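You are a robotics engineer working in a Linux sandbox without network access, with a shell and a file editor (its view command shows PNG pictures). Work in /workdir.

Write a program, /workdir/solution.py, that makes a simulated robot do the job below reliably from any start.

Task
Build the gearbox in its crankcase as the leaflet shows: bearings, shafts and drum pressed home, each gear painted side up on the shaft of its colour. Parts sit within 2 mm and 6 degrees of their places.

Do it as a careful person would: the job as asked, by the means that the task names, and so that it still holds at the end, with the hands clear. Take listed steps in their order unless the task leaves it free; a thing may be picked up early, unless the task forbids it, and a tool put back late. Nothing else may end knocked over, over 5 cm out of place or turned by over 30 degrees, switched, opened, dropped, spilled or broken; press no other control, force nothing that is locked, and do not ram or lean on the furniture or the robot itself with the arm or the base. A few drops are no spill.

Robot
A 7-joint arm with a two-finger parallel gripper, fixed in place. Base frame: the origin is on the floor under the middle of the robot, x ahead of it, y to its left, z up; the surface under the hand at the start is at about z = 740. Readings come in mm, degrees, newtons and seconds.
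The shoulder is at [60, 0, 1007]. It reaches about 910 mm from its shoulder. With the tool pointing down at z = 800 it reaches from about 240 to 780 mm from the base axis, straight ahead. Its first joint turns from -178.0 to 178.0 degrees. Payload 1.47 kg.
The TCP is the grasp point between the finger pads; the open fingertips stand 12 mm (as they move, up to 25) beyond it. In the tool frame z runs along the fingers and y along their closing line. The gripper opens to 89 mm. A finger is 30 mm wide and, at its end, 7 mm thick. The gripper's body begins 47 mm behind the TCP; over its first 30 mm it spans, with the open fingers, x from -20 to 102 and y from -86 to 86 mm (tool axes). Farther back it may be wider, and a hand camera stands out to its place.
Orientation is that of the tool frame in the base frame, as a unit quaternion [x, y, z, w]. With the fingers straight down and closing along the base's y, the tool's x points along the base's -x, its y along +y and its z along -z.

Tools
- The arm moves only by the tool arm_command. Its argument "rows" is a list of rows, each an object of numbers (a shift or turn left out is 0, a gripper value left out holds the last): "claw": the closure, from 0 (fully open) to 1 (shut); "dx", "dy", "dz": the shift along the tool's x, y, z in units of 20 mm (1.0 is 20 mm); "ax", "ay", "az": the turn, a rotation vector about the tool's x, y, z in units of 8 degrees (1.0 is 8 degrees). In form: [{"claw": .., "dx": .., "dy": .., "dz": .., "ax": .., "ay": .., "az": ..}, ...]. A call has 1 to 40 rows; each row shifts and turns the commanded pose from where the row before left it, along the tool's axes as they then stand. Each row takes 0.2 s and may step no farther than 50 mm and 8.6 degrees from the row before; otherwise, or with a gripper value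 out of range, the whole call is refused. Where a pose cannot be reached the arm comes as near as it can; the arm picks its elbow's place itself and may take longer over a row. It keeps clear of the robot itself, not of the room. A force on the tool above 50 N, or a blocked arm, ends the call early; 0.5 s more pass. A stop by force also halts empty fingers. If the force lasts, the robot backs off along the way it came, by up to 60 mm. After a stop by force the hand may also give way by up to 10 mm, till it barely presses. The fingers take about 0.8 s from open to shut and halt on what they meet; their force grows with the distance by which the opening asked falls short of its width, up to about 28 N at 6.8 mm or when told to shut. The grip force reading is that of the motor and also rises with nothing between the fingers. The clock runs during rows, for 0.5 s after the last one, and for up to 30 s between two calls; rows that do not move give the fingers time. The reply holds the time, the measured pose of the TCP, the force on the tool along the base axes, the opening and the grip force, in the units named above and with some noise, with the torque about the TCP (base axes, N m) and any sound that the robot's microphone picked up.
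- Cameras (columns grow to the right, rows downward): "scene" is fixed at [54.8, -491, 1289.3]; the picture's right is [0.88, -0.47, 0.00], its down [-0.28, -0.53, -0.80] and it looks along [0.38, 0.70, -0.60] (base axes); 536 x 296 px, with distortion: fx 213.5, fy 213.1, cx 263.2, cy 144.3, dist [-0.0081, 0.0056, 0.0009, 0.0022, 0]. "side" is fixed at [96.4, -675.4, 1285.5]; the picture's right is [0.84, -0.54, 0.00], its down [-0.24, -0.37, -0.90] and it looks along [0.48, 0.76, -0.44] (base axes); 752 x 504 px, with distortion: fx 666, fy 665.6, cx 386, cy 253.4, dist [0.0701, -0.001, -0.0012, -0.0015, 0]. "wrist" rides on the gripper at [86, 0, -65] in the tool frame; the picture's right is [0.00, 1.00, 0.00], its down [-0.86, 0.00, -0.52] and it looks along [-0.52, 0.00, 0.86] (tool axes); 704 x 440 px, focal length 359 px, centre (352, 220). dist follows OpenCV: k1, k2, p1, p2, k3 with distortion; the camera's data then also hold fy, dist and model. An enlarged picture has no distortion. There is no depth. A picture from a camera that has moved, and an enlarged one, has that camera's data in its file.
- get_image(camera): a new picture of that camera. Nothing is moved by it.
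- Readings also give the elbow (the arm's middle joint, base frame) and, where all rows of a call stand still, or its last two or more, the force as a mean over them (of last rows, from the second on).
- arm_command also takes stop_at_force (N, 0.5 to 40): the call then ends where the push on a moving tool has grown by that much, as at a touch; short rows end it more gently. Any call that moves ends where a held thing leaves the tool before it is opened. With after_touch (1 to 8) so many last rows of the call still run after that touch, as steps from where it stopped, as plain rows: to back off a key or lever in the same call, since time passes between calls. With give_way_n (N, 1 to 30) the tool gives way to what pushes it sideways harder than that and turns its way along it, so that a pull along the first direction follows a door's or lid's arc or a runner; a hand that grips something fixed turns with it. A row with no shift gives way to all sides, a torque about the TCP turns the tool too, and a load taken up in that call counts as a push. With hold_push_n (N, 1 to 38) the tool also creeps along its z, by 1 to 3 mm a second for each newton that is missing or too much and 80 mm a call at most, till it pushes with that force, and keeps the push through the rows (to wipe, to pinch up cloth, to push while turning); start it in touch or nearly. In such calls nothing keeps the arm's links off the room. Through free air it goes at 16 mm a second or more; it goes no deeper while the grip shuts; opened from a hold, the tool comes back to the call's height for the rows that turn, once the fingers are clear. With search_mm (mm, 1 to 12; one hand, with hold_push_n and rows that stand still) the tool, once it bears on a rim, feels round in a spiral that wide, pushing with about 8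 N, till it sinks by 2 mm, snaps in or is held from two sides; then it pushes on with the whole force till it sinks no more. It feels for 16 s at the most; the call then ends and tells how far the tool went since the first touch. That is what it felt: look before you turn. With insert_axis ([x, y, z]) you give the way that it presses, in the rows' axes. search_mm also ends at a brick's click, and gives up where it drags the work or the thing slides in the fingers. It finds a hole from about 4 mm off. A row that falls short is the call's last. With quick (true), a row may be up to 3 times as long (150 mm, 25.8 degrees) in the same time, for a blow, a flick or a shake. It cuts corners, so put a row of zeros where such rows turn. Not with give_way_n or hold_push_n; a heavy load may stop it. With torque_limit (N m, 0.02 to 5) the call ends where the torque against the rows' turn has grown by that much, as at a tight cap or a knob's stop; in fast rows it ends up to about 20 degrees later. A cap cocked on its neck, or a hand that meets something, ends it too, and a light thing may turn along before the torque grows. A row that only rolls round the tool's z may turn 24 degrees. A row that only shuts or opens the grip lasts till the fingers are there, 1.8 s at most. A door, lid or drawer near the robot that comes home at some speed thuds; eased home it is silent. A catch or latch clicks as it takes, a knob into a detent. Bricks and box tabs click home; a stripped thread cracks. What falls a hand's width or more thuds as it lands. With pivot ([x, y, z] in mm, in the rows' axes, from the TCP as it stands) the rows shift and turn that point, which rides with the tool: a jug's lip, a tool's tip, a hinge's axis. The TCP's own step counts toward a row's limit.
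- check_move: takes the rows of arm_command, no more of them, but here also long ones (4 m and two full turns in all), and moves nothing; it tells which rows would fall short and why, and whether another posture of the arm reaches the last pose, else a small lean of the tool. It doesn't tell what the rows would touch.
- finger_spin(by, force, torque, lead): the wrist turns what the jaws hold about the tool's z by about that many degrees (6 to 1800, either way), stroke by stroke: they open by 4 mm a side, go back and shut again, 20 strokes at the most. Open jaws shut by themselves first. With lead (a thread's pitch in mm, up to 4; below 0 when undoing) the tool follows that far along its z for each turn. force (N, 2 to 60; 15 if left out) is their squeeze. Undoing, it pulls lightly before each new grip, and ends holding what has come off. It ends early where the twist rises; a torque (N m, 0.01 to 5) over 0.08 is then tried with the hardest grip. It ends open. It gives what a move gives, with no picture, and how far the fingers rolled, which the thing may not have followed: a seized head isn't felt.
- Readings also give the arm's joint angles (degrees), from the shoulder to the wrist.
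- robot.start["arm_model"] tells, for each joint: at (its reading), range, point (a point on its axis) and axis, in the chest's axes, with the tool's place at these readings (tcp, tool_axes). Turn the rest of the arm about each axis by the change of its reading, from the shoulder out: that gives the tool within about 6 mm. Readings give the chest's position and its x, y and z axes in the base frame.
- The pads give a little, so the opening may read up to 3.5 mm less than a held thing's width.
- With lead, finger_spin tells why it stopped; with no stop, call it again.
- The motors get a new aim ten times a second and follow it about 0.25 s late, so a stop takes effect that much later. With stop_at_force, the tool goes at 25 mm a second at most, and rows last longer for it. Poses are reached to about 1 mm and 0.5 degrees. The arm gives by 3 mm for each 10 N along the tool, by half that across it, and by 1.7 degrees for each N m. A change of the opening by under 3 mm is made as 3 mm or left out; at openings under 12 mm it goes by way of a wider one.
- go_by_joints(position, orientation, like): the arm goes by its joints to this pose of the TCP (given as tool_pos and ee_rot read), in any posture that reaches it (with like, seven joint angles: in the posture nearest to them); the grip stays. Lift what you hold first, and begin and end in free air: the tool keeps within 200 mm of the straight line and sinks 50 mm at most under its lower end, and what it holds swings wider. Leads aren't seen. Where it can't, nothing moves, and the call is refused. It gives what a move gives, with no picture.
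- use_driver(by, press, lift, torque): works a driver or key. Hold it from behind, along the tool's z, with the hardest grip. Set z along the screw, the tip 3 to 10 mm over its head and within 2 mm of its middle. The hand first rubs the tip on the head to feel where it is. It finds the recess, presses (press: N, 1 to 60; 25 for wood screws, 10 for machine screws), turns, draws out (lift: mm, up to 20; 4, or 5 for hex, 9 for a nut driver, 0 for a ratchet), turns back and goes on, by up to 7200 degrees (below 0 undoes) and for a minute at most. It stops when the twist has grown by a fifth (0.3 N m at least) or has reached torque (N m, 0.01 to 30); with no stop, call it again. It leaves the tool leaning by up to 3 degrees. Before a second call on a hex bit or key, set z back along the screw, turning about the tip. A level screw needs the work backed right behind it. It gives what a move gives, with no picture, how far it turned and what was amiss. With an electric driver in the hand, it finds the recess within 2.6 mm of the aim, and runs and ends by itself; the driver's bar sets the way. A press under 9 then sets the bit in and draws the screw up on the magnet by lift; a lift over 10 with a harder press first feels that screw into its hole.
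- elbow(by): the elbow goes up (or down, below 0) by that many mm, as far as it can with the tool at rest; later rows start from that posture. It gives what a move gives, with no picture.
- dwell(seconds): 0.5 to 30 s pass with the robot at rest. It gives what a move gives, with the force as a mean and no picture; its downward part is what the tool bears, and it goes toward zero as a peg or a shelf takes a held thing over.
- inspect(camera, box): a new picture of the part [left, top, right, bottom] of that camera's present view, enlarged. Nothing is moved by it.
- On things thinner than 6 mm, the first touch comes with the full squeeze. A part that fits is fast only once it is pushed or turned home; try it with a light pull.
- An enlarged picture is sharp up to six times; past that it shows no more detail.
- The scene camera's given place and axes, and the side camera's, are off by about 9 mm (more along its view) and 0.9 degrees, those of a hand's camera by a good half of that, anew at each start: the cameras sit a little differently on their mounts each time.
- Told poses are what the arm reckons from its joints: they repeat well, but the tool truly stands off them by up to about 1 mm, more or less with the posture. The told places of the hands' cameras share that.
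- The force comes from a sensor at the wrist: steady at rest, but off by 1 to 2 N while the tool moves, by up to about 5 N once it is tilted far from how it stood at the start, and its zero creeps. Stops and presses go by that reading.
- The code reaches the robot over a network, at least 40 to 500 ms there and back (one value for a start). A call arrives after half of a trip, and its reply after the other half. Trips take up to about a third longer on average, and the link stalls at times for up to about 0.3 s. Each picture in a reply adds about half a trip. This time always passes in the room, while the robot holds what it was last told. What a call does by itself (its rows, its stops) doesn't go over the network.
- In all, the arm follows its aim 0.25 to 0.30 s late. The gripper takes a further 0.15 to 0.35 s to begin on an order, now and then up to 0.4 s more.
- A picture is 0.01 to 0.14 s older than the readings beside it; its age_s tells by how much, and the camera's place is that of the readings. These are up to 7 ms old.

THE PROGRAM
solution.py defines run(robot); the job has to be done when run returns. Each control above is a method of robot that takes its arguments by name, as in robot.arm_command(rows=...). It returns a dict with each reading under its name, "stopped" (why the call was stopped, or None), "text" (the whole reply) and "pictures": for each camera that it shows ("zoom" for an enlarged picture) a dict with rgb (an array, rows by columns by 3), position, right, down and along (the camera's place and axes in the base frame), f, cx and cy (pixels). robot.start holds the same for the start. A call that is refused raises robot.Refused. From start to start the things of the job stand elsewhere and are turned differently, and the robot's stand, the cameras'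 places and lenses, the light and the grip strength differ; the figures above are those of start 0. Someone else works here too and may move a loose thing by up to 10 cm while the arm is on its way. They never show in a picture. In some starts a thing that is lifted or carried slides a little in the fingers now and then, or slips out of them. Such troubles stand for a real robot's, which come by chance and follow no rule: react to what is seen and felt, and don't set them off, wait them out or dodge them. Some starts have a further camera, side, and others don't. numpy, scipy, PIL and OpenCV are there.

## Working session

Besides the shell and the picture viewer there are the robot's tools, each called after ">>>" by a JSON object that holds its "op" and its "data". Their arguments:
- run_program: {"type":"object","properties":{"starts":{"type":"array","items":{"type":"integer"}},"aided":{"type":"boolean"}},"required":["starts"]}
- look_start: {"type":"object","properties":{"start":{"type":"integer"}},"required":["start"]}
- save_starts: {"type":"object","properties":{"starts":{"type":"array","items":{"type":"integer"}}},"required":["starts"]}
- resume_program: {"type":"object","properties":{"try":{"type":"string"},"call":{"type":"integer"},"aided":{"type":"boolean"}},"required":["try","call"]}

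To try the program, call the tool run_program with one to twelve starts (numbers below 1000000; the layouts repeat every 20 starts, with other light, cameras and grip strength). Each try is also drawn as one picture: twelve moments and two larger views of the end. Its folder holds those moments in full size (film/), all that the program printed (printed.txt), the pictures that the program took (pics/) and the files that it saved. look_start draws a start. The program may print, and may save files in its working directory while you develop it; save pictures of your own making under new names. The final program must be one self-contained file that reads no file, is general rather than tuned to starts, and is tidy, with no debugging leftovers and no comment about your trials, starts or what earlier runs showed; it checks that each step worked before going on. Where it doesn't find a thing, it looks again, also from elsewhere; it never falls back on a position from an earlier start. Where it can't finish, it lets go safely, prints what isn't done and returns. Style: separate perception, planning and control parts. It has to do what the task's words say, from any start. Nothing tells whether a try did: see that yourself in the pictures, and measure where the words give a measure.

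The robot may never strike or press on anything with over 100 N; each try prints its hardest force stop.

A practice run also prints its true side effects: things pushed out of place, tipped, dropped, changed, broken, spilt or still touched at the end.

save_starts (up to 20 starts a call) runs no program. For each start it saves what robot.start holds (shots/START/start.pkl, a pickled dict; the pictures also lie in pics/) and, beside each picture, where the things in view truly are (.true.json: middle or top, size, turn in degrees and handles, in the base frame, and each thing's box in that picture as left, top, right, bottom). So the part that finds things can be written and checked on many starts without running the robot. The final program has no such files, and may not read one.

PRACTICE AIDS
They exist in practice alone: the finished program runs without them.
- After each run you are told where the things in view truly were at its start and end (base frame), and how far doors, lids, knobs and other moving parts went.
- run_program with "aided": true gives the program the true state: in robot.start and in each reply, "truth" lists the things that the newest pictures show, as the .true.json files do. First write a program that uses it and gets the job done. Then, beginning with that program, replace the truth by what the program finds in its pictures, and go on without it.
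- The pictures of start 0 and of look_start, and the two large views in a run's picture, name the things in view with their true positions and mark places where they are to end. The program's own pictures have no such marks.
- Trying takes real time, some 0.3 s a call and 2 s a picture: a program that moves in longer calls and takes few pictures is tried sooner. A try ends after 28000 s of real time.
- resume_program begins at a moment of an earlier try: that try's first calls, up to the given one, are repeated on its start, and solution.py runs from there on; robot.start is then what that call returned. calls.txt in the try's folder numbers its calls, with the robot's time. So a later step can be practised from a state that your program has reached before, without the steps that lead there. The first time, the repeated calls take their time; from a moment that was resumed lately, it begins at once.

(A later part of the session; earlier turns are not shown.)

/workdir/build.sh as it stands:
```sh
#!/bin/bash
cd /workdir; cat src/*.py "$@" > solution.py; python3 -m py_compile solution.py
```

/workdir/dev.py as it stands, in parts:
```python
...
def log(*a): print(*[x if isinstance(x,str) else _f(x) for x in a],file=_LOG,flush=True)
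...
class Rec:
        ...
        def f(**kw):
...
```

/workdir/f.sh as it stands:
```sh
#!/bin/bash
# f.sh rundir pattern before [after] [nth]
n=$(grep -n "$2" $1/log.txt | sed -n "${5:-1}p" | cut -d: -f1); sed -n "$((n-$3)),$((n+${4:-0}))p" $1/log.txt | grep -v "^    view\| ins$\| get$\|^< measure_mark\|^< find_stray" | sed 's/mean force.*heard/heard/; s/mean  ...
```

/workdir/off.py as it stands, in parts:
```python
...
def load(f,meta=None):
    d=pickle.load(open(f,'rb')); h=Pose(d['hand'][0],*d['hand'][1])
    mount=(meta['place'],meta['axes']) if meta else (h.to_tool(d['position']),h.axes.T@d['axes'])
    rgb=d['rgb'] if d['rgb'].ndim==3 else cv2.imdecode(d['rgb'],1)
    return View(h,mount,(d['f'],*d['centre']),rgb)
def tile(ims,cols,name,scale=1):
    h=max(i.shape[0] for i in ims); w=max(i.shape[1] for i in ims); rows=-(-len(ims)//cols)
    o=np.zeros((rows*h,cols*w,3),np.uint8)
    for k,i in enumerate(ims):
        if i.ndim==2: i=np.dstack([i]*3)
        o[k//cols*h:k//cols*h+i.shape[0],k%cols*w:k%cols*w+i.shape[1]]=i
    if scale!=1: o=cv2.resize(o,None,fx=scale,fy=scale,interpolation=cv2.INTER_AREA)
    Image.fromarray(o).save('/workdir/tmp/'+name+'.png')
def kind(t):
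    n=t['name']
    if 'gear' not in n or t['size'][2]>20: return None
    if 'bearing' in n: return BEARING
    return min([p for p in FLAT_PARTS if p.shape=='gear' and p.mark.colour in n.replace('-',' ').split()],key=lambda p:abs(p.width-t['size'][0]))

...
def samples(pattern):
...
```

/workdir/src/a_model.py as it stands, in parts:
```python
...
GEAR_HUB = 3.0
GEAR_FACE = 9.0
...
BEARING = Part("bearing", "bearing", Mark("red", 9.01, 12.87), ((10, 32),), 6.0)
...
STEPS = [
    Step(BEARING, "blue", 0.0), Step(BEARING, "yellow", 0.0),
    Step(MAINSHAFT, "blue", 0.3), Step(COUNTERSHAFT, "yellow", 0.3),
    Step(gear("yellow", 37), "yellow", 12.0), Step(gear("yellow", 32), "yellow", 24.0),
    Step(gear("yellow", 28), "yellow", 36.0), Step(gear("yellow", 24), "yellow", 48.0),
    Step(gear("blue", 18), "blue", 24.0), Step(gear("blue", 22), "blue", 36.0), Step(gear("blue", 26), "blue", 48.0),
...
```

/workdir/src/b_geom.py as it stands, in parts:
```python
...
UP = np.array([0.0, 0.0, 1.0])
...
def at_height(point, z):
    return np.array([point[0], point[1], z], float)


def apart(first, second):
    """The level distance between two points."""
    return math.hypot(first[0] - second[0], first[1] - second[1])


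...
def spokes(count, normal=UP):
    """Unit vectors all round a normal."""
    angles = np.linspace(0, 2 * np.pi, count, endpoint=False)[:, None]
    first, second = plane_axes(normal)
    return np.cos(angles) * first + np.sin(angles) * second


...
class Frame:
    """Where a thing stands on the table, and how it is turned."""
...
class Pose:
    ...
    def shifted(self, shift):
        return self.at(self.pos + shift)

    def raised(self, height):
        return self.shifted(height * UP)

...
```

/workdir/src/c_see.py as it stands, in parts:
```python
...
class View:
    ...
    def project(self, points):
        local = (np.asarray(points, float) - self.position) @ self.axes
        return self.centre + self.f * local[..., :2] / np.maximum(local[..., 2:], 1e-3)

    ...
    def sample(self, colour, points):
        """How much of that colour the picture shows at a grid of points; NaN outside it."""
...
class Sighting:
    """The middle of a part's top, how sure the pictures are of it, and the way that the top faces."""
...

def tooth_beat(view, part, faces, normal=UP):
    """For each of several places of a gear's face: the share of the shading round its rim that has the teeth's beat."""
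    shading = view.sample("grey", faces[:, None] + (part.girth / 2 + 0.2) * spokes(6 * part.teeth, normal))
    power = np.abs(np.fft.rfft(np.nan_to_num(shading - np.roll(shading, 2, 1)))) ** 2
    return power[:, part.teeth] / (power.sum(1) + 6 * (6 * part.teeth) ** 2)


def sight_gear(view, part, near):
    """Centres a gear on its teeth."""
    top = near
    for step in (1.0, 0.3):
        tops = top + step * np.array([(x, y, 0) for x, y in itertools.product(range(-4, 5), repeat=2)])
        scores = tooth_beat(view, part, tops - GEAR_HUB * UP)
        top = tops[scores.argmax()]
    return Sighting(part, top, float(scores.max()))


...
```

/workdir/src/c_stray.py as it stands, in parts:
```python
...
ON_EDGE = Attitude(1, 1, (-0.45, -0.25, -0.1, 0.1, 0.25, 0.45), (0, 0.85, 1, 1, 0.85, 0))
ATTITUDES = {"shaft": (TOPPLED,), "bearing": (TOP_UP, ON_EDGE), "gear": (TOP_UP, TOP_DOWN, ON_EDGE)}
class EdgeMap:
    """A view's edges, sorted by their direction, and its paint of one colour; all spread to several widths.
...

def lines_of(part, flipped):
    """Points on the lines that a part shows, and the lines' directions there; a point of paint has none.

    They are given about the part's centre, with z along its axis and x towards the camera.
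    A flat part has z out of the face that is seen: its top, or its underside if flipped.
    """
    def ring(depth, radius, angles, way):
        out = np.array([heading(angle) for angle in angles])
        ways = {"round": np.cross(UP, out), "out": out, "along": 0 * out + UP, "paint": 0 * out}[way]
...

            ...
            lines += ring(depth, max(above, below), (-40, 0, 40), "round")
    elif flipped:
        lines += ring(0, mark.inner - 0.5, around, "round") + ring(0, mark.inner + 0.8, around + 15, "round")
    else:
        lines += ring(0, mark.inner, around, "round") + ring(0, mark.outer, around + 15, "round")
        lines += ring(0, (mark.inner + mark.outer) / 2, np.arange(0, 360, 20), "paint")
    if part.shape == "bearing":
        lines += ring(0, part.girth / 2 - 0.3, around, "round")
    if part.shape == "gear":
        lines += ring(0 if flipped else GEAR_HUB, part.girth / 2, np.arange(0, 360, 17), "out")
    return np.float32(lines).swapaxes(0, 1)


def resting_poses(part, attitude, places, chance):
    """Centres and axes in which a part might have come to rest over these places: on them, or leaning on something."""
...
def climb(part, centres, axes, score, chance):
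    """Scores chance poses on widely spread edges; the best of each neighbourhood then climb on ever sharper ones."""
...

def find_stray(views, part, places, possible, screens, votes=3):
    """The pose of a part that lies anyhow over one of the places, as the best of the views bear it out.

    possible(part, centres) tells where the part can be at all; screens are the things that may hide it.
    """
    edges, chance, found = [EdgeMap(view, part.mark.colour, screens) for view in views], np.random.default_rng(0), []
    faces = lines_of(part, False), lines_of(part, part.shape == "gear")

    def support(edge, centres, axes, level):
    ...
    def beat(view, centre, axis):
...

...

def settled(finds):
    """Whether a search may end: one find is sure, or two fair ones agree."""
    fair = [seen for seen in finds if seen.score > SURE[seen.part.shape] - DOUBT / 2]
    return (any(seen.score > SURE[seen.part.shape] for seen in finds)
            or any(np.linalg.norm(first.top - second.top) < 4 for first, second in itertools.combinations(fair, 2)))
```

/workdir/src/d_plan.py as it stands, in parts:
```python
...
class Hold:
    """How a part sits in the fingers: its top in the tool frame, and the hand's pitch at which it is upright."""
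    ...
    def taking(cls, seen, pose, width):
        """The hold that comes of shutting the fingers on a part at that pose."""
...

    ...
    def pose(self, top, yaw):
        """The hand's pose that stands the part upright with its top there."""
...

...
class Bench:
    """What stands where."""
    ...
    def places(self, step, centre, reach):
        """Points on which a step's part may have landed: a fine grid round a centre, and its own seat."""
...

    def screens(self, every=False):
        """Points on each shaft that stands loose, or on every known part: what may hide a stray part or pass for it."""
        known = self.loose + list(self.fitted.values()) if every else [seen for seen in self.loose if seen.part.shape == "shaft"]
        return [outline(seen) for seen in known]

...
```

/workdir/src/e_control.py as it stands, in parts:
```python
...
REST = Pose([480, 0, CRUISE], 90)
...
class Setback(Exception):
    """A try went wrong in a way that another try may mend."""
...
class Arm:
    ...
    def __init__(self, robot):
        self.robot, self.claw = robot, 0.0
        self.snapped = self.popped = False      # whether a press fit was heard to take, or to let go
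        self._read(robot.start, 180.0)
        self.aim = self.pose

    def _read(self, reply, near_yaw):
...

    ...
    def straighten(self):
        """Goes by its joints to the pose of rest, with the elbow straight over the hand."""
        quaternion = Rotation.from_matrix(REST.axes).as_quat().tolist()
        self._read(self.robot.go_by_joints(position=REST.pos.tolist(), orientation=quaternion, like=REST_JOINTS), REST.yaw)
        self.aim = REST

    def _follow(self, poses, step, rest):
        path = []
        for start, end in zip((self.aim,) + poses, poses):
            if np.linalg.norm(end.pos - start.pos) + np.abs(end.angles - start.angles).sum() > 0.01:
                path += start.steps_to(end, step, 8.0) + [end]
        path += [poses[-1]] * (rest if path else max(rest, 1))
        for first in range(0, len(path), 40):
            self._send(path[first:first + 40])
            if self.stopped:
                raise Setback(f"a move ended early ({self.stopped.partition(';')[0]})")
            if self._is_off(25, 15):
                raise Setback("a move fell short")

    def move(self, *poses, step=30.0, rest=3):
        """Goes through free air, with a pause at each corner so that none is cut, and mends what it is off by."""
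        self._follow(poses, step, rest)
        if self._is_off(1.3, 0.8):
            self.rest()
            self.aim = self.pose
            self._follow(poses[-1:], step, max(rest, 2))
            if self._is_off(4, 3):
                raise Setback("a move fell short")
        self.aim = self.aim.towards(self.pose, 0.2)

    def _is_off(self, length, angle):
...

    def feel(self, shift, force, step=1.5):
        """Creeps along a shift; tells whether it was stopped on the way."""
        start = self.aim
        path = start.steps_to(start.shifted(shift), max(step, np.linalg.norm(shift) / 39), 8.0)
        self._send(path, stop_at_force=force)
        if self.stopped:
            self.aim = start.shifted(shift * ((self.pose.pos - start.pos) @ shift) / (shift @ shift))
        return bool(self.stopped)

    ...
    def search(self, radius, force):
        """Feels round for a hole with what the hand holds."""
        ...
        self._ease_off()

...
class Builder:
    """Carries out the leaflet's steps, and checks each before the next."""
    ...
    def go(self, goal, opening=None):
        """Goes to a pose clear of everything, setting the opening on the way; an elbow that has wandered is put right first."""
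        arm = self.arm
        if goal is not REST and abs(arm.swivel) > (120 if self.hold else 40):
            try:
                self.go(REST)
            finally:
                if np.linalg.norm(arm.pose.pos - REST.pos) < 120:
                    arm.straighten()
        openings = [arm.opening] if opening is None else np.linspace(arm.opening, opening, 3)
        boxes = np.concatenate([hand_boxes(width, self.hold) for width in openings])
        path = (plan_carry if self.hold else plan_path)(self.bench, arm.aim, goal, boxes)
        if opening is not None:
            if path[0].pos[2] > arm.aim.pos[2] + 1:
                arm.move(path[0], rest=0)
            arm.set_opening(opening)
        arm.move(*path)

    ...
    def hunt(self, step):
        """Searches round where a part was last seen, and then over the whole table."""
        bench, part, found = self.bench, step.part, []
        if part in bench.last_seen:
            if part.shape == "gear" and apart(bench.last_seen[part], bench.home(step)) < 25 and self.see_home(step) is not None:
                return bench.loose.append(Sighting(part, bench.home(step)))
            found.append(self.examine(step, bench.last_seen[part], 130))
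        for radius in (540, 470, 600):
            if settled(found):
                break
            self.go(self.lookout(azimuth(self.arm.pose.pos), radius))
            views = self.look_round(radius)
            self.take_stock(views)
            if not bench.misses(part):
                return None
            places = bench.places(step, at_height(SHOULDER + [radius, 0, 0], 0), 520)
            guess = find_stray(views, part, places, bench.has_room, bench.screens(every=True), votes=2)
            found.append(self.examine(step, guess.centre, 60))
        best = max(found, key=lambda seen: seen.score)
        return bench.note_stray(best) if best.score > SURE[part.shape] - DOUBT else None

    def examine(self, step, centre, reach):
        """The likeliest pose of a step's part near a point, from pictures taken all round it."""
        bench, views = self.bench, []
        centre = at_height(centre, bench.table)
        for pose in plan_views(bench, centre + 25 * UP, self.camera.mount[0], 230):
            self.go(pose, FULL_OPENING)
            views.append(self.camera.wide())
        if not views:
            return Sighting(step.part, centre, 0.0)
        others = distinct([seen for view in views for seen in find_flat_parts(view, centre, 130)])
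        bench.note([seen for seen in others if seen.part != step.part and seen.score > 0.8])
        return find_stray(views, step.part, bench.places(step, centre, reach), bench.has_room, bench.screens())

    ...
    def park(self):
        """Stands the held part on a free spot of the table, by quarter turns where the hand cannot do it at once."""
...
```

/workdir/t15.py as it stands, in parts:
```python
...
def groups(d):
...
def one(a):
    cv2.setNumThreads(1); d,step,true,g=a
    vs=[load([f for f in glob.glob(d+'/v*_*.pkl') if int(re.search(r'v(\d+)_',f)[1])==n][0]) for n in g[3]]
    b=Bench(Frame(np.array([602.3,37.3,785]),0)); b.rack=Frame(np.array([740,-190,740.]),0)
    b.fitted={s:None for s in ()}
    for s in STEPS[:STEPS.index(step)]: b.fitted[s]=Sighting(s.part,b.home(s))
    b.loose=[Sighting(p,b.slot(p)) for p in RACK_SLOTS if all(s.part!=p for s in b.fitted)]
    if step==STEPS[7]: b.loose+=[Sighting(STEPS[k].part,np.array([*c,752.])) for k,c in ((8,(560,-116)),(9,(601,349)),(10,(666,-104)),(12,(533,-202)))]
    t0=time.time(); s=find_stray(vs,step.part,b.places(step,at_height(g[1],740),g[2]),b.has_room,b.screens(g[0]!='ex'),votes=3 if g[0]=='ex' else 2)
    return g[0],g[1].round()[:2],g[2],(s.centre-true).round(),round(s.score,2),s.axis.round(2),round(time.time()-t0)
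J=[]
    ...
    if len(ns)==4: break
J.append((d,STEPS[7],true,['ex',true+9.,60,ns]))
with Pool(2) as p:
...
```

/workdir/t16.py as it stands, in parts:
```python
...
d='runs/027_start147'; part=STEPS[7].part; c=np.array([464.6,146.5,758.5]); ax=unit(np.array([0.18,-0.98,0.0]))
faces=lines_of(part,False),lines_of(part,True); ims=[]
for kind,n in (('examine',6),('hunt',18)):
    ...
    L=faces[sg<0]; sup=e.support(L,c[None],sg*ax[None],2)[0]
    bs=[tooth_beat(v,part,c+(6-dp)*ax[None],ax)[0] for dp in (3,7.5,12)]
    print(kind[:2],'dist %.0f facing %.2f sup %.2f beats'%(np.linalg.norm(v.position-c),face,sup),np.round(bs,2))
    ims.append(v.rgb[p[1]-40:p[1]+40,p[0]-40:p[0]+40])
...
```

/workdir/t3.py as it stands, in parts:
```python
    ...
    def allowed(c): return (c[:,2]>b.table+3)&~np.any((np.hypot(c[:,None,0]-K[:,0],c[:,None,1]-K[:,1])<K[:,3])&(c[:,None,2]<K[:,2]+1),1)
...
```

View /workdir/tmp/a.png

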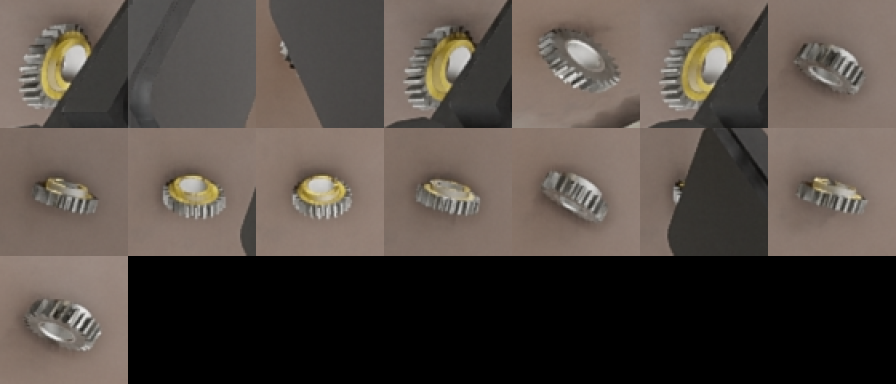

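```bash
cd /workdir && python3 - <<'E'
p='/workdir/src/c_see.py'; s=open(p).read()
a=s.index('def tooth_beat'); b=s.index('def sight_gear')
s=s[:a]+'''def tooth_beat(view, part, faces, rays):
    """For each of several places of a gear's face: the share of the shading along its rim that has the teeth's beat.

    The rays point at the rim, six to a tooth.
    """
    shading = view.sample("grey", faces[:, None] + (part.girth / 2 + 0.2) * rays)
    power = np.abs(np.fft.rfft(np.nan_to_num(shading - np.roll(shading, 2, 1)))) ** 2
    return power[:, len(rays) // 6] / (power.sum(1) + 6 * len(rays) ** 2)


'''+s[b:]
s=s.replace('tooth_beat(view, part, tops - GEAR_HUB * UP)','tooth_beat(view, part, tops - GEAR_HUB * UP, spokes(6 * part.teeth))')
open(p,'w').write(s)
p='/workdir/src/c_stray.py'; s=open(p).read()
s=s.replace('def lines_of(part, flipped):','def lines_of(part, flipped, on_edge):')
s=s.replace('''    if part.shape == "gear":
        lines += ring(0 if flipped else GEAR_HUB, part.girth / 2, np.arange(0, 360, 17), "out")
''','''    if part.shape == "gear" and on_edge:
        lines += ring((0 if flipped else GEAR_HUB) + GEAR_FACE / 2, part.girth / 2, np.arange(-60, 61, 5), "along")
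    elif part.shape == "gear":
        lines += ring(0 if flipped else GEAR_HUB, part.girth / 2, np.arange(0, 360, 17), "out")
''')
a=s.index('def find_stray'); b=s.index('def settled')
s=s[:a]+'''def seen_beat(view, part, centre, axis, on_edge):
    """The beat of a gear's teeth round the face that the camera sees; on its edge, along the near third of its rim."""
    rays, eye = spokes(6 * part.teeth, axis), view.position - centre
    depth = GEAR_HUB if axis @ eye > 0 else part.height
    if on_edge:
        count, depth = part.teeth // 3, GEAR_HUB + GEAR_FACE / 2
        rays = np.roll(rays, 3 * count - np.argmax(rays @ eye), 0)[:6 * count]
    return tooth_beat(view, part, centre + (part.height / 2 - depth) * axis[None], rays)[0]


def find_in_attitude(edges, part, attitude, places, possible, votes):
    """Sightings of a part in one attitude over the places, each scored by so many of the best views."""
    chance, on_edge = np.random.default_rng(0), attitude is ON_EDGE
    faces = lines_of(part, False, on_edge), lines_of(part, part.shape == "gear", on_edge)

    def support(edge, centres, axes, level):
        behind = (part.shape != "shaft") & (np.sum(axes * (edge.view.position - centres), 1) < 0)
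        shares = np.zeros(len(centres))
        for lines, sign, chosen in zip(faces, (1, -1), (np.flatnonzero(~behind), np.flatnonzero(behind))):
            for first in range(0, len(chosen), 4000):
                batch = chosen[first:first + 4000]
                shares[batch] = edge.support(lines, centres[batch], sign * axes[batch], level)
        return shares

    def score(centres, axes, level):
        shares = np.sort([support(edge, centres, axes, level) for edge in edges], 0)[-votes:].mean(0)
        return shares * np.interp(axes[:, 2], attitude.ups, attitude.weights) * possible(part, centres)

    for centre, axis, share in climb(part, *resting_poses(part, attitude, places, chance), score, chance):
        if part.shape == "gear":
            beats = sorted(seen_beat(edge.view, part, centre, axis, on_edge) for edge in edges)
            share = (share + min(2 * np.mean(beats[-votes:]), 1.0)) / 2
        yield Sighting(part, centre + part.height / 2 * axis, float(share), axis)


def find_stray(views, part, places, possible, screens, votes=3):
    """The pose of a part that lies anyhow over one of the places, as the best of the views bear it out.

    possible(part, centres) tells where the part can be at all; screens are the things that may hide it.
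    """
    edges = [EdgeMap(view, part.mark.colour, screens) for view in views]
    found = [seen for attitude in ATTITUDES[part.shape] for seen in find_in_attitude(edges, part, attitude, places, possible, votes)]
    return max(found, key=lambda seen: seen.score)


'''+s[b:]
open(p,'w').write(s)
s=open('t16.py').read()
s=s.replace('lines_of(part,False),lines_of(part,True)','lines_of(part,False,1),lines_of(part,True,1)').replace("bs=[tooth_beat(v,part,c+(6-dp)*ax[None],ax)[0] for dp in (3,7.5,12)]","bs=seen_beat(v,part,c,ax,1)").replace("print(kind[:2],'dist %.0f facing %.2f sup %.2f beats'%(np.linalg.norm(v.position-c),face,sup),np.round(bs,2))","print('%.1f:%.2f/%.2f'%(face,sup,bs),end=' ')")
open('t16.py','w').write(s)
s=open('t15.py').read()
s=s.replace("    t0=time.time()","""    else: b.loose+=[Sighting(STEPS[k].part,np.array([*c,752.])) for k,c in ((4,(682,309)),(5,(513,129)),(6,(740,204)),(7,(659,389)),(8,(787,-91)),(9,(520,298)),(10,(672,-108)),(12,(558,-269)))]
    t0=time.time()""").replace("J.append((d,STEPS[7],true,['ex'","0 and J.append((d,STEPS[7],true,['ex'")
open('t15.py','w').write(s)
E
python3 t16.py; echo; timeout 570 python3 t15.py
```

```text
0.7:0.65/0.44 -0.4:0.00/0.00 -0.6:0.07/0.13 0.7:0.64/0.42 -0.6:0.63/0.18 0.7:0.69/0.40 -0.3:0.68/0.36 0.2:0.59/0.32 0.6:0.73/0.14 0.6:0.79/0.01 0.2:0.52/0.17 -0.2:0.66/0.07 0.6:0.03/0.08 0.2:0.53/0.19 -0.3:0.78/0.29 
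ex [634.  38.] 130 [-0.  1. -1.] 0.74 [-0.61 -0.79  0.03] 21
wide [600.   0.] 520 [ 1. -0.  1.] 0.69 [0.62 0.78 0.07] 49
wide [600.   0.] 520 [0. 1. 0.] 0.79 [0.58 0.81 0.09] 50
wide [600.   0.] 520 [ 0.  2. -1.] 0.66 [-0.71 -0.7  -0.1 ] 51
wide [600.   0.] 520 [-1.  1.  1.] 0.76 [ 0.05 -1.    0.03] 73
wide [600.   0.] 520 [-1. -2.  5.] 0.63 [ 0.14 -0.99  0.07] 72
wide [600.   0.] 520 [-1.  3.  4.] 0.74 [-0.01 -1.   -0.03] 42
```

```bash
cd /workdir && python3 - <<'E'
p='/workdir/src/c_stray.py'; s=open(p).read()
a=s.index('    found = [seen for attitude'); b=s.index('def settled')
s=s[:a]+'''    found = [seen for attitude in ATTITUDES[part.shape]     # few views face a part that stands on its edge
             for seen in find_in_attitude(edges, part, attitude, places, possible, 2 if attitude is ON_EDGE else votes)]
    return max(found, key=lambda seen: seen.score)


'''+s[b:]
open(p,'w').write(s)
E
cat > t17.py <<'E'
src=open('t3.py').read().split("    s=find_stray")[0]+'''    edges=[EdgeMap(v,m['part'].mark.colour,b.screens()) for v in vs]; c=np.array(t['centre']); out=[]
    for a in ATTITUDES[m['part'].shape]:
        s=max(find_in_attitude(edges,m['part'],a,P,lambda p,c:allowed(c),2 if a is ON_EDGE else 3),key=lambda s:s.score)
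        out.append('%.2f(%d)'%(s.score,np.linalg.norm(s.centre-c)))
    return m['id'][4:],m['part'].name[:4],t['tilt'],*out
'''
exec(src)
S=[m for m in samples('runs/01[34]_*') if m['t'] and m['files'] and m['part'].shape!='shaft']
with Pool(2) as p:
    for o in p.imap(one,S): print(*o,flush=True)
E
timeout 570 python3 t17.py
```

```text
46_4 yell 180 0.55(146) 0.93(0) 0.59(150)
21_1 bear 180 0.95(0) 0.74(11)
21_2 bear 0 0.96(0) 0.75(97)
22_1 bear 0 0.95(1) 0.80(82)
22_2 bear 180 0.93(1) 0.79(84)
23_1 yell 0 0.83(1) 0.39(1) 0.42(8)
23_2 yell 0 0.85(1) 0.76(2) 0.50(12)
23_3 yell 167 0.40(115) 0.64(1) 0.46(112)
23_4 yell 0 0.87(1) 0.79(2) 0.53(9)
23_5 blue 169 0.39(36) 0.65(0) 0.57(39)
23_6 blue 180 0.76(1) 0.83(1) 0.61(53)
23_7 blue 0 0.86(1) 0.79(2) 0.55(5)
24_1 bear 0 0.95(0) 0.66(19)
24_2 bear 0 0.95(1) 0.77(90)
25_1 bear 26 0.91(0) 0.64(6)
25_2 bear 0 0.95(0) 0.68(86)
26_1 bear 0 0.94(0) 0.71(5)
26_2 bear 0 0.95(0) 0.68(5)
28_1 bear 20 0.91(0) 0.62(4)
28_2 bear 0 0.94(0) 0.63(7)
```

```bash
cd /workdir && cat > t18.py <<'E'
src=open('t3.py').read().split("    s=find_stray")[0]+'''    edges=[EdgeMap(v,m['part'].mark.colour,b.screens()) for v in vs]; c=np.array(t['centre']); out=[]
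    s=max(find_in_attitude(edges,m['part'],ON_EDGE,P,lambda p,c:allowed(c),2),key=lambda s:s.score); L=lines_of(BEARING,0,1)
    near=min(m['truth'],key=lambda x:apart(x['centre'],s.centre))
    return m['id'][4:],round(s.score,2),s.centre.round(),s.axis.round(1),near['name'][:12],near['centre'],[round(e.support(L,s.centre[None],np.sign(s.axis@(e.view.position-s.centre))*s.axis[None],2)[0],2).item() for e in edges]
'''
exec(src)
S=[m for m in samples('runs/01[34]_*') if m['id'][4:] in ('22_1','22_2','24_2','21_2')]
with Pool(2) as p:
    for o in p.imap(one,S): print(*o,flush=True)
E
timeout 570 python3 t18.py
```

```text
21_2 0.75 [ 525. -194.  753.] [ 0.4  0.9 -0.1] red-ringed g [526.0, -192.0, 746.0] [0.43, 0.46, 0.77, 0.74]
22_1 0.8 [474. -80. 751.] [1.  0.1 0.1] gearbox bear [478.0, -80.0, 745.0] [0.23, 0.74, 0.88, 0.27]
22_2 0.79 [553. -94. 752.] [0.5 0.9 0.1] gearbox bear [555.0, -93.0, 745.0] [0.13, 0.23, 0.8, 0.78]
24_2 0.77 [702. -79. 751.] [ 0.9 -0.5 -0.1] gearbox bear [699.0, -77.0, 745.0] [0.83, 0.26, 0.21, 0.7]
```

```bash
cd /workdir && python3 - <<'E'
p='/workdir/src/c_stray.py'; s=open(p).read()
s=s.replace('''    faces = lines_of(part, False, on_edge), lines_of(part, part.shape == "gear", on_edge)
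''','''    faces = lines_of(part, False, on_edge), lines_of(part, part.shape == "gear", on_edge)
    laid_flat = -on_edge * (part.girth - part.height) / 2 * UP
''').replace("* possible(part, centres)\n\n    for centre","* possible(part, centres + laid_flat)\n\n    for centre")
open(p,'w').write(s)
E
timeout 570 python3 t18.py; cat flip.py
```

```text
21_2 0.66 [ 533. -186.  764.] [-0.5 -0.9  0.1] red-ringed g [526.0, -192.0, 746.0] [0.33, 0.56, 0.77, 0.29]
22_1 0.66 [483. -77. 762.] [-1.  -0.2 -0.1] gearbox bear [478.0, -80.0, 745.0] [0.41, 0.31, 0.92, 0.28]
22_2 0.65 [555. -87. 763.] [ 0.1  1.  -0.1] gearbox bear [555.0, -93.0, 745.0] [0.42, 0.04, 0.25, 0.88]
24_2 0.66 [692. -75. 766.] [ 1.  -0.2 -0.1] gearbox bear [699.0, -77.0, 745.0] [0.88, 0.43, 0.19, 0.13]


# ---- dev: flip gears on purpose, then let the program right them
def run(robot):
    rec=Rec(robot); b=Builder(rec); _B.append(b)
    try: flips(b,rec)
    except Exception: log(_tb.format_exc()); print(_tb.format_exc()[-300:])
def flips(b,rec):
    b.survey(); bench=b.bench
    bench.shaft_top=lambda seat: bench.case.point(*SEATS[seat],90)
    rng=np.random.default_rng(int(rec.start['pictures']['wrist']['rgb'].sum()))
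    for k in (rng.choice([4,5]),rng.choice([6,7,10]),rng.choice([8,9,12])):
        step=STEPS[k]; log('> carry_out ',step)
        try:
            b.pick_up(step,b.locate(step)); h=b.hold
            b.hold=replace(h,top=h.top-h.part.height*h.axis,pitch=h.pitch-180); b.park(); bench.forget(bench.loose[-1])
            b.pick_up(step,b.locate(step)); b.park()
            b.pick_up(step,b.locate(step)); b.park()
        except Setback as e: print(e); b.recover(); b.hold and b.park()
    b.withdraw()
```

```bash
cd /workdir && cat > edge.py <<'E'


# ---- dev: stand flat parts on their edge, then let the program find them
_laid=set(); _n=[None]
_take=Builder.take; _rg=plan_regrasp
def plan_regrasp(*a):
    if _n[0] is not None:
        _n[0]+=1
        if _n[0]==2: _n[0]=None; raise Setback('stood on edge')
    return _rg(*a)
def _t(s,seen,grasp):
    _take(s,seen,grasp); k=len(s.bench.fitted)
    if k in (1,4,8,10) and k not in _laid:
        _laid.add(k); h=s.hold; log('INJECT'); _n[0]=0
        s.hold=replace(h,top=h.top-h.part.height*h.axis,pitch=h.pitch-180)
        try: s.park()
        finally:
            _n[0]=None; s.arm.move(s.arm.aim.raised(50))
            if k in (1,8): s.bench.last_seen[h.part]=np.array([700,200,750.])
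Builder.take=_t
E
./build.sh dev.py edge.py
```

```text
(no output)
```

>>> {"op": "run_program", "data": {"starts": [151,152]}}

```text
start 151: the program ran to its end; ended at 879 s after 387 calls; force stops 0; side effects: none; picture: runs/028_start151/film.png
truly, at the start (base frame, mm): biggest yellow-ringed gear middle [792.0, 234.0, 746.0], turned -126.0 degrees; big yellow-ringed gear middle [542.0, 213.0, 746.0], turned -114.0 degrees; small yellow-ringed gear middle [626.0, 260.0, 746.0], turned -96.0 degrees; smallest yellow-ringed gear middle [530.0, 314.0, 746.0], turned -107.0 degrees; small blue-ringed gear middle [597.0, -201.0, 746.0], turned -102.0 degrees; medium blue-ringed gear middle [699.0, 289.0, 746.0], turned -75.0 degrees; big blue-ringed gear middle [644.0, -136.0, 746.0], turned -78.0 degrees; red-ringed gear middle [614.0, -260.0, 746.0], turned -84.0 degrees; gearbox bearing middle [517.0, -62.0, 745.0], turned -120.0 degrees; gearbox bearing middle [463.0, -136.0, 745.0], turned -103.0 degrees; mainshaft middle [740.0, -140.0, 793.0], turned -90.0 degrees; countershaft middle [740.0, -190.0, 787.0], turned -90.0 degrees; kick-start spindle middle [740.0, -240.0, 778.0], turned -90.0 degrees; shift drum middle [740.0, -295.0, 782.0], turned -90.0 degrees
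truly, at the end (base frame, mm): biggest yellow-ringed gear middle [470.0, 28.0, 746.0], turned -37.0 degrees; big yellow-ringed gear middle [542.0, 213.0, 746.0], turned -114.0 degrees; small yellow-ringed gear middle [626.0, 260.0, 746.0], turned -96.0 degrees; smallest yellow-ringed gear middle [530.0, 314.0, 746.0], turned -107.0 degrees; small blue-ringed gear middle [597.0, -201.0, 746.0], turned -102.0 degrees; medium blue-ringed gear middle [699.0, 289.0, 746.0], turned -75.0 degrees; big blue-ringed gear middle [644.0, -136.0, 746.0], turned -78.0 degrees; red-ringed gear middle [614.0, -260.0, 746.0], turned -84.0 degrees; gearbox bearing middle [635.0, 37.0, 790.0], turned -134.0 degrees; gearbox bearing middle [635.0, 75.0, 790.0], turned -104.0 degrees; mainshaft middle [635.0, 75.0, 834.0], turned -90.0 degrees; countershaft middle [635.0, 37.0, 828.0], turned -132.0 degrees; kick-start spindle middle [740.0, -240.0, 778.0], turned -90.0 degrees; shift drum middle [740.0, -295.0, 782.0], turned -90.0 degrees
Trying again: the bearing did not come up in the fingers.
Trying again: the bearing did not come up in the fingers.
Trying again: stood on edge.
Trying again: a move fell short.
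Trying again: a move fell short.
Trying again: a move fell short.
Trying again: a move fell short.
Trying again: a move fell short.
Trying again: a move fell short.
Trying again: a move fell short.
Trying again: a move fell short.
Trying again: a move fell short.
Trying again: a move fell short.
Trying again: a move fell short.
Stopped: the yellow gear with 37 teeth could not be fitted. Not fitted: yellow gear with 37 teeth, yellow gear with 32 teeth, yellow gear with 28 teeth, yellow gear with 24 teeth, blue gear with 18 teeth, blue gear with 22 teeth, blue gear with 26 teeth, kick-start spindle, red gear with 20 teeth, shift drum.

start 152: the program ran to its end; ended at 1684 s after 679 calls; force stops 0; side effects: none; picture: runs/028_start152/film.png
truly, at the start (base frame, mm): biggest yellow-ringed gear middle [775.0, 318.0, 746.0], turned -63.0 degrees; big yellow-ringed gear middle [479.0, 102.0, 746.0], turned -67.0 degrees; small yellow-ringed gear middle [714.0, 224.0, 746.0], turned -121.0 degrees; smallest yellow-ringed gear middle [612.0, 406.0, 746.0], turned -85.0 degrees; small blue-ringed gear middle [585.0, -243.0, 746.0], turned -87.0 degrees; medium blue-ringed gear middle [649.0, 228.0, 746.0], turned -96.0 degrees; big blue-ringed gear middle [757.0, -63.0, 746.0], turned -112.0 degrees; red-ringed gear middle [671.0, -296.0, 746.0], turned -102.0 degrees; gearbox bearing middle [627.0, -133.0, 745.0], turned -78.0 degrees; gearbox bearing middle [473.0, -135.0, 745.0], turned -68.0 degrees; mainshaft middle [740.0, -140.0, 793.0], turned -90.0 degrees; countershaft middle [740.0, -190.0, 787.0], turned -90.0 degrees; kick-start spindle middle [740.0, -240.0, 778.0], turned -90.0 degrees; shift drum middle [740.0, -295.0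, 782.0], turned -90.0 degrees
truly, at the end (base frame, mm): biggest yellow-ringed gear middle [635.0, 37.0, 803.0], turned 31.0 degrees; big yellow-ringed gear middle [635.0, 37.0, 815.0], turned -68.0 degrees; small yellow-ringed gear middle [635.0, 37.0, 827.0], turned -122.0 degrees; smallest yellow-ringed gear middle [635.0, 38.0, 839.0], turned -84.0 degrees; small blue-ringed gear middle [635.0, 75.0, 815.0], turned -136.0 degrees; medium blue-ringed gear middle [635.0, 75.0, 827.0], turned -99.0 degrees; big blue-ringed gear middle [635.0, 75.0, 839.0], turned -126.0 degrees; red-ringed gear middle [635.0, -5.0, 803.0], turned -61.0 degrees; gearbox bearing middle [635.0, 75.0, 790.0], turned -76.0 degrees; gearbox bearing middle [635.0, 37.0, 790.0], turned -101.0 degrees; mainshaft middle [635.0, 75.0, 834.0], turned -90.0 degrees; countershaft middle [635.0, 37.0, 828.0], turned -132.0 degrees; kick-start spindle middle [635.0, -6.0, 819.0], turned -140.0 degrees; shift drum middle [643.0, 121.0, 823.0], turned -126.0 degrees
Trying again: the bearing did not come up in the fingers.
Trying again: stood on edge.
Trying again: a move ended early (stopped in row 13: the held thing left the tool).
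Trying again: a move ended early (stopped in row 12: the held thing left the tool).
Trying again: the blue gear with 18 teeth did not come up in the fingers.
Trying again: the blue gear with 18 teeth did not come up in the fingers.
Trying again: the blue gear with 18 teeth did not come up in the fingers.
Trying again: the blue gear with 18 teeth did not come up in the fingers.
Trying again: the blue gear with 18 teeth did not come up in the fingers.
Trying again: the blue gear with 18 teeth did not come up in the fingers.
Trying again: the blue gear with 26 teeth did not come up in the fingers.
The gearbox is built.
```

```bash
cd /workdir; ./sum.sh runs/028_* | sed 's/!\([a-z]*\) *did not come up in/!NC/g; s/TS X\[[^ ]* 0\.[345][^T!H]*//g' | cut -c1-560; W=175 ./f.sh runs/028_start151 "RAISED Setback('a move fell" 4 0 1;  W=175 ./f.sh runs/028_start151 "RAISED Setback('a move fell" 7 0 7
```

```text
== runs/028_start151
   bearing>yellow  INJ PARK !NC  HUNT X[650,73,816] 0.63 ax[0.99,0.14,-0.05] TS !NC  HUNT X[400,34,744] 0.94 snap@20.1
   yellow37>yellow  p16.0 INJ PARK p-147.0 !stood on edge HUNT X[446,141,767] 0.61 ax[-0.32,0.95,0.01] TS X[445,140,764] 0.60 ax[-0.34,0.94,0.06] RESCUE p-89.3 PARK p-57.0 !a move fell short PARK !a move fell short PARK !a move fell short PARK !a move fell short PARK !a move fell short PARK !a move fell short PARK !Unfinished('yellow  could not be fitted
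   steps 5 searches 1 resets 2 J 80 reach 18
== runs/028_start152
   bearing>yellow  INJ PARK !NC  HUNT X[659,73,823] 0.60 ax[-0.98,-0.18,0.07] TS snap@31.3
   yellow37>yellow  p20.0 INJ PARK p-147.0 !stood on edge HUNT X[514,383,766] 0.53 ax[-0.64,0.77,0.05] TS X[246,139,773] 0.24 ax[-0.21,0.98,-0.01] RESCUE p87.1 PARK p29.5 !a move ended early (stopped in row 13: held thing  HUNT X[513,376,742] 0.83 ax[0.07,-0.05,1.0] !a move ended early (stopped in row 12: held thing  HUNT X[561,229,743] 0.83 ax[-0.05,0.03,1.0]
   blue18>blue  INJ PARK !NC  HUNT X[658,221,760] 0.62 ax[0.46,-0.88,-0.1] RESCUE !NC  HUNT X[656,221,763] 0.71 ax[0.5,-0.86,-0.08] RESCUE !NC  HUNT X[654,231,762] 0.64 ax[0.57,0.82,0.01] RESCUE !NC  HUNT X[649,234,762] 0.65 ax[0.24,0.97,0.01] RESCUE !NC  HUNT X[652,222,762] 0.69 ax[0.62,-0.78,-0.04] RESCUE !NC  HUNT X[650,220,764] 0.59 ax[0.85,-0.52,0.05] TS
   blue26>blue  INJ PARK !NC  HUNT X[442,-18,745] 0.84 ax[-0.02,-0.05,1.0]
   steps 14 searches 5 resets 7 J 106 reach 0
< grip None H([0.27,0,12.2] p0 q0)
> fit_gear  yellow37>yellow 90.00
> hover_over  yellow37>yellow 90.00 78.80
  #289 690  n22 P[611.8,48,919.7][90.3,-0.1,-0.1] F [0.4,0.3,-1.6] w 54.80 J-5/66  out of reach, approached as far as the arm can: row 16 (row 16: joint 6 at its end (1 is at 
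< hover_over RAISED Setback('a move fell short')

< fit_gear RAISED Setback('a move fell short')
> recover 
  #310 729  n4 P[612.5,36.8,919.2][89.9,0,-0.2] F [0.6,0.7,-1.4] w 54.40 J-6/65  
  #311 732 stop_a=25 n7 P[610.6,37.4,939.9][89.9,0.1,-1.1] F [0.3,0.4,-1.4] w 54.40 J-7/64  out of reach, approached as far as the arm can: row 6 (row 6: joint 6 at its end (1
> fit_gear  yellow37>yellow 90.00
> hover_over  yellow37>yellow 90.00 78.80
  #312 732  n8 P[611.2,37,939.4][90,0.1,-1.1] F [0.2,0.7,-1.7] w 54.40 J-6/65  out of reach, approached as far as the arm can: row 1 (row 1: joint 6 at its end (1 is at the sh
< hover_over RAISED Setback('a move fell short')
```

```bash
cd /workdir && grep "^> grip" runs/028_start152/log.txt | grep "blue18" | cut -c1-140 | head -5; W=120 ./f.sh runs/028_start152 "grip RAISED Setback('the blue gear with 18" 5 0 1
cat > t19.py <<'E'
exec(open('t15.py').read().split('def one')[0])
d='runs/028_start152'; G=[g for g in groups(d) if 'blue18' in g[4] and g[0]=='ex']
def views(d,g): return [load([f for f in glob.glob(d+'/v*_*.pkl') if int(re.search(r'v(\d+)_',f)[1])==n][0]) for n in g[3]]
if __name__=='__main__':
  ims=[]
  for g in G[0],G[1],G[3]:
    for v in views(d,g):
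        p=v.project(np.array([655,225,755.])).astype(int); ims.append(v.rgb[p[1]-40:p[1]+40,p[0]-50:p[0]+50])
  tile(ims,6,'a',1.5)
E
python3 t19.py
```

```text
> grip  S(blue18 [584.9,-243.8,744.9] 0.58) G(P[584.9,-243.8,766.0][90.0,0.0,0.0] o37 c25.0) 18.00 2
> grip  S(blue18 [513.0,-329.2,744.9] 1.00 ax[-0.0,-0.0,-1.0]) G(P[507.1,-337.4,769.4][54.0,33.0,0.0] o33 c0.0) 4 4
> grip  S(blue18 [658.1,221.8,760.1] 0.62 ax[0.46,-0.88,-0.1]) G(P[657.7,223.2,776.3][297.3,-0.0,-1.0] o37 c4.1) 28 6
> grip  S(blue18 [656.2,221.5,763.1] 0.71 ax[0.5,-0.86,-0.08]) G(P[659.4,214.7,783.3][120.2,-0.0,-1.9] o37 c9.1) 28 6
> grip  S(blue18 [654.0,231.7,762.8] 0.64 ax[0.57,0.82,0.01]) G(P[653.0,230.6,778.9][55.4,-0.0,-0.4] o37 c6.4) 28 6
> grip  S(blue18 [513,-329.2,744.9] 1.00 ax[0,0,-1]) G(P[507.1,-337.4,769.4][54,33,0] o33 c0) 4 4
  #413 1029  n5 P[506.8,-336.9,773.3][53.9,33.3,-0.1] F [0.2,-0.4,0.5] w 33.30 J-15/38  
  #414 1030 stop_a=6 n1 P[507.2,-337.8,769.8][54,33.3,-0.2] F [0.1,-0.7,0.7] w 33.30 J-15/38 
  #415 1032  n4 P[506.8,-339.8,773.1][54,33.2,-0.4] F [-1.5,-1.7,6.6] w 0.00 J-15/38  
  #416 1035  n4 P[506.7,-339.7,773.3][54,33.3,-0.4] F [0.2,-0.5,0.3] w 32.60 J-15/38  
< grip RAISED Setback('the blue gear with 18 teeth did not come up in the fingers')
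```

View /workdir/tmp/a.png

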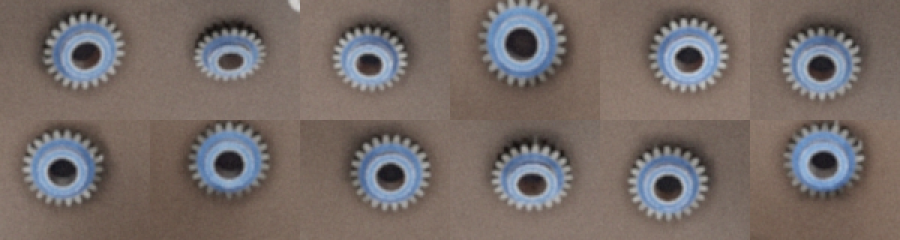

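```bash
cd /workdir && python3 - <<'E'
p='/workdir/src/c_stray.py'; s=open(p).read()
a=s.index('def find_stray'); b=s.index('def settled')
s=s[:a]+'''def find_stray(views, part, places, possible, screens, afar=False):
    """The pose of a part that lies anyhow over one of the places, as the best of the views bear it out.

    possible(part, centres) tells where the part can be at all, and screens(every) what may hide it. From afar, or on its
    edge, it shows well in only two views; as a known part could then pass for it, every one of them is screened off.
    """
    found = []
    for attitude in ATTITUDES[part.shape]:
        faint = afar or attitude is ON_EDGE
        edges = [EdgeMap(view, part.mark.colour, screens(every=faint)) for view in views]
        found += find_in_attitude(edges, part, attitude, places, possible, 2 if faint else 3)
    return max(found, key=lambda seen: seen.score)


'''+s[b:]
open(p,'w').write(s)
p='/workdir/src/d_plan.py'; s=open(p).read()
s=s.replace('def screens(self, every=False)','def screens(self, every)')
open(p,'w').write(s)
p='/workdir/src/e_control.py'; s=open(p).read()
s=s.replace('bench.screens(every=True), votes=2','bench.screens, afar=True').replace('bench.has_room, bench.screens())','bench.has_room, bench.screens)')
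s=s.replace('''        self._read(robot.start, 180.0)
''','''        self.strained = False                   # whether a move has fallen short since the arm was last straightened
        self._read(robot.start, 180.0)
''')
s=s.replace('''        self.aim = REST

''','''        self.aim, self.strained = REST, False

''')
s=s.replace('''            if self._is_off(25, 15):
                raise Setback("a move fell short")
''','''            self._check_within(25, 15)
''')
s=s.replace('''            if self._is_off(4, 3):
                raise Setback("a move fell short")
''','''            self._check_within(4, 3)
''')
s=s.replace('''    def feel(self, shift''','''    def _check_within(self, length, angle):
        if self._is_off(length, angle):
            self.strained = True
            raise Setback("a move fell short")

    def feel(self, shift''')
s=s.replace('''an elbow that has wandered is put right first."""''','''an awkward posture is put right first."""''')
s=s.replace('if goal is not REST and abs(arm.swivel) > (120 if self.hold else 40):','if goal is not REST and (arm.strained or abs(arm.swivel) > (120 if self.hold else 40)):')
open(p,'w').write(s)
s=open('edge.py').read()
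s=s.replace("h.top-h.part.height*h.axis,pitch=h.pitch-180)","h.top-h.part.height*h.axis,pitch=h.pitch-180); _low[0]=1").replace("_laid=set();","_low=[0]; _laid=set();")
s=s.replace("    return _rg(*a)\n","""    sw,g=_rg(*a)
    if _low[0]:
        _low[0]=0; g=replace(g,pose=g.pose.shifted(-5*at_height(g.pose.axes[:,0],0)+3.0*UP*0)); g.hold=Hold.taking(a[1],g.pose,g.hold.width)
    return sw,g
""")
open('edge.py','w').write(s)
E
cat > t20.py <<'E'
exec(open('t19.py').read().split('if __name__')[0])
def one(g):
    cv2.setNumThreads(1)
    b=Bench(Frame(np.array([602.3,37.3,784]),0)); b.loose=[Sighting(STEPS[9].part,np.array([649,228,751.]))]
    s=find_stray(views(d,g),STEPS[8].part,b.places(STEPS[8],at_height(g[1],740),g[2]),b.has_room,b.screens); return s.centre.round(),round(s.score,2),s.axis.round(1)
with Pool(2) as p: print(*p.map(one,G[:4]))
E
python3 t20.py; ./build.sh dev.py edge.py
```

```text
None None
```

>>> {"op": "run_program", "data": {"starts": [151,152]}}

```text
start 151: the program ran to its end; ended at 425 s after 157 calls; force stops 0; side effects: none; picture: runs/029_start151/film.png
truly, at the start (base frame, mm): biggest yellow-ringed gear middle [792.0, 234.0, 746.0], turned -126.0 degrees; big yellow-ringed gear middle [542.0, 213.0, 746.0], turned -114.0 degrees; small yellow-ringed gear middle [626.0, 260.0, 746.0], turned -96.0 degrees; smallest yellow-ringed gear middle [530.0, 314.0, 746.0], turned -107.0 degrees; small blue-ringed gear middle [597.0, -201.0, 746.0], turned -102.0 degrees; medium blue-ringed gear middle [699.0, 289.0, 746.0], turned -75.0 degrees; big blue-ringed gear middle [644.0, -136.0, 746.0], turned -78.0 degrees; red-ringed gear middle [614.0, -260.0, 746.0], turned -84.0 degrees; gearbox bearing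 middle [517.0, -62.0, 745.0], turned -120.0 degrees; gearbox bearing middle [463.0, -136.0, 745.0], turned -103.0 degrees; mainshaft middle [740.0, -140.0, 793.0], turned -90.0 degrees; countershaft middle [740.0, -190.0, 787.0], turned -90.0 degrees; kick-start spindle middle [740.0, -240.0, 778.0], turned -90.0 degrees; shift drum middle [740.0, -295.0, 782.0], turned -90.0 degrees
truly, at the end (base frame, mm): biggest yellow-ringed gear middle [792.0, 234.0, 746.0], turned -126.0 degrees; big yellow-ringed gear middle [542.0, 213.0, 746.0], turned -114.0 degrees; small yellow-ringed gear middle [626.0, 260.0, 746.0], turned -96.0 degrees; smallest yellow-ringed gear middle [530.0, 314.0, 746.0], turned -107.0 degrees; small blue-ringed gear middle [597.0, -201.0, 746.0], turned -102.0 degrees; medium blue-ringed gear middle [699.0, 289.0, 746.0], turned -75.0 degrees; big blue-ringed gear middle [644.0, -136.0, 746.0], turned -78.0 degrees; red-ringed gear middle [614.0, -260.0, 746.0], turned -84.0 degrees; gearbox bearing middle [427.0, -50.0, 756.0], turned 172.0 degrees; gearbox bearing middle [635.0, 75.0, 790.0], turned -104.0 degrees; mainshaft middle [740.0, -140.0, 793.0], turned -90.0 degrees; countershaft middle [740.0, -190.0, 787.0], turned -90.0 degrees; kick-start spindle middle [740.0, -240.0, 778.0], turned -90.0 degrees; shift drum middle [740.0, -295.0, 782.0], turned -90.0 degrees
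Trying again: stood on edge.
Stopped: the bearing was not found. Not fitted: bearing, mainshaft, countershaft, yellow gear with 37 teeth, yellow gear with 32 teeth, yellow gear with 28 teeth, yellow gear with 24 teeth, blue gear with 18 teeth, blue gear with 22 teeth, blue gear with 26 teeth, kick-start spindle, red gear with 20 teeth, shift drum.

start 152: the program ran to its end; ended at 430 s after 158 calls; force stops 0; side effects: none; picture: runs/029_start152/film.png
truly, at the start (base frame, mm): biggest yellow-ringed gear middle [775.0, 318.0, 746.0], turned -63.0 degrees; big yellow-ringed gear middle [479.0, 102.0, 746.0], turned -67.0 degrees; small yellow-ringed gear middle [714.0, 224.0, 746.0], turned -121.0 degrees; smallest yellow-ringed gear middle [612.0, 406.0, 746.0], turned -85.0 degrees; small blue-ringed gear middle [585.0, -243.0, 746.0], turned -87.0 degrees; medium blue-ringed gear middle [649.0, 228.0, 746.0], turned -96.0 degrees; big blue-ringed gear middle [757.0, -63.0, 746.0], turned -112.0 degrees; red-ringed gear middle [671.0, -296.0, 746.0], turned -102.0 degrees; gearbox bearing middle [627.0, -133.0, 745.0], turned -78.0 degrees; gearbox bearing middle [473.0, -135.0, 745.0], turned -68.0 degrees; mainshaft middle [740.0, -140.0, 793.0], turned -90.0 degrees; countershaft middle [740.0, -190.0, 787.0], turned -90.0 degrees; kick-start spindle middle [740.0, -240.0, 778.0], turned -90.0 degrees; shift drum middle [740.0, -295.0, 782.0], turned -90.0 degrees
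truly, at the end (base frame, mm): biggest yellow-ringed gear middle [775.0, 318.0, 746.0], turned -63.0 degrees; big yellow-ringed gear middle [479.0, 102.0, 746.0], turned -67.0 degrees; small yellow-ringed gear middle [714.0, 224.0, 746.0], turned -121.0 degrees; smallest yellow-ringed gear middle [612.0, 406.0, 746.0], turned -85.0 degrees; small blue-ringed gear middle [585.0, -243.0, 746.0], turned -87.0 degrees; medium blue-ringed gear middle [649.0, 228.0, 746.0], turned -96.0 degrees; big blue-ringed gear middle [757.0, -63.0, 746.0], turned -112.0 degrees; red-ringed gear middle [671.0, -296.0, 746.0], turned -102.0 degrees; gearbox bearing middle [635.0, 75.0, 790.0], turned -74.0 degrees; gearbox bearing middle [423.0, -76.0, 756.0], turned 169.0 degrees; mainshaft middle [740.0, -140.0, 793.0], turned -90.0 degrees; countershaft middle [740.0, -190.0, 787.0], turned -90.0 degrees; kick-start spindle middle [740.0, -240.0, 778.0], turned -90.0 degrees; shift drum middle [740.0, -295.0, 782.0], turned -90.0 degrees
Trying again: stood on edge.
Stopped: the bearing was not found. Not fitted: bearing, mainshaft, countershaft, yellow gear with 37 teeth, yellow gear with 32 teeth, yellow gear with 28 teeth, yellow gear with 24 teeth, blue gear with 18 teeth, blue gear with 22 teeth, blue gear with 26 teeth, kick-start spindle, red gear with 20 teeth, shift drum.
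```

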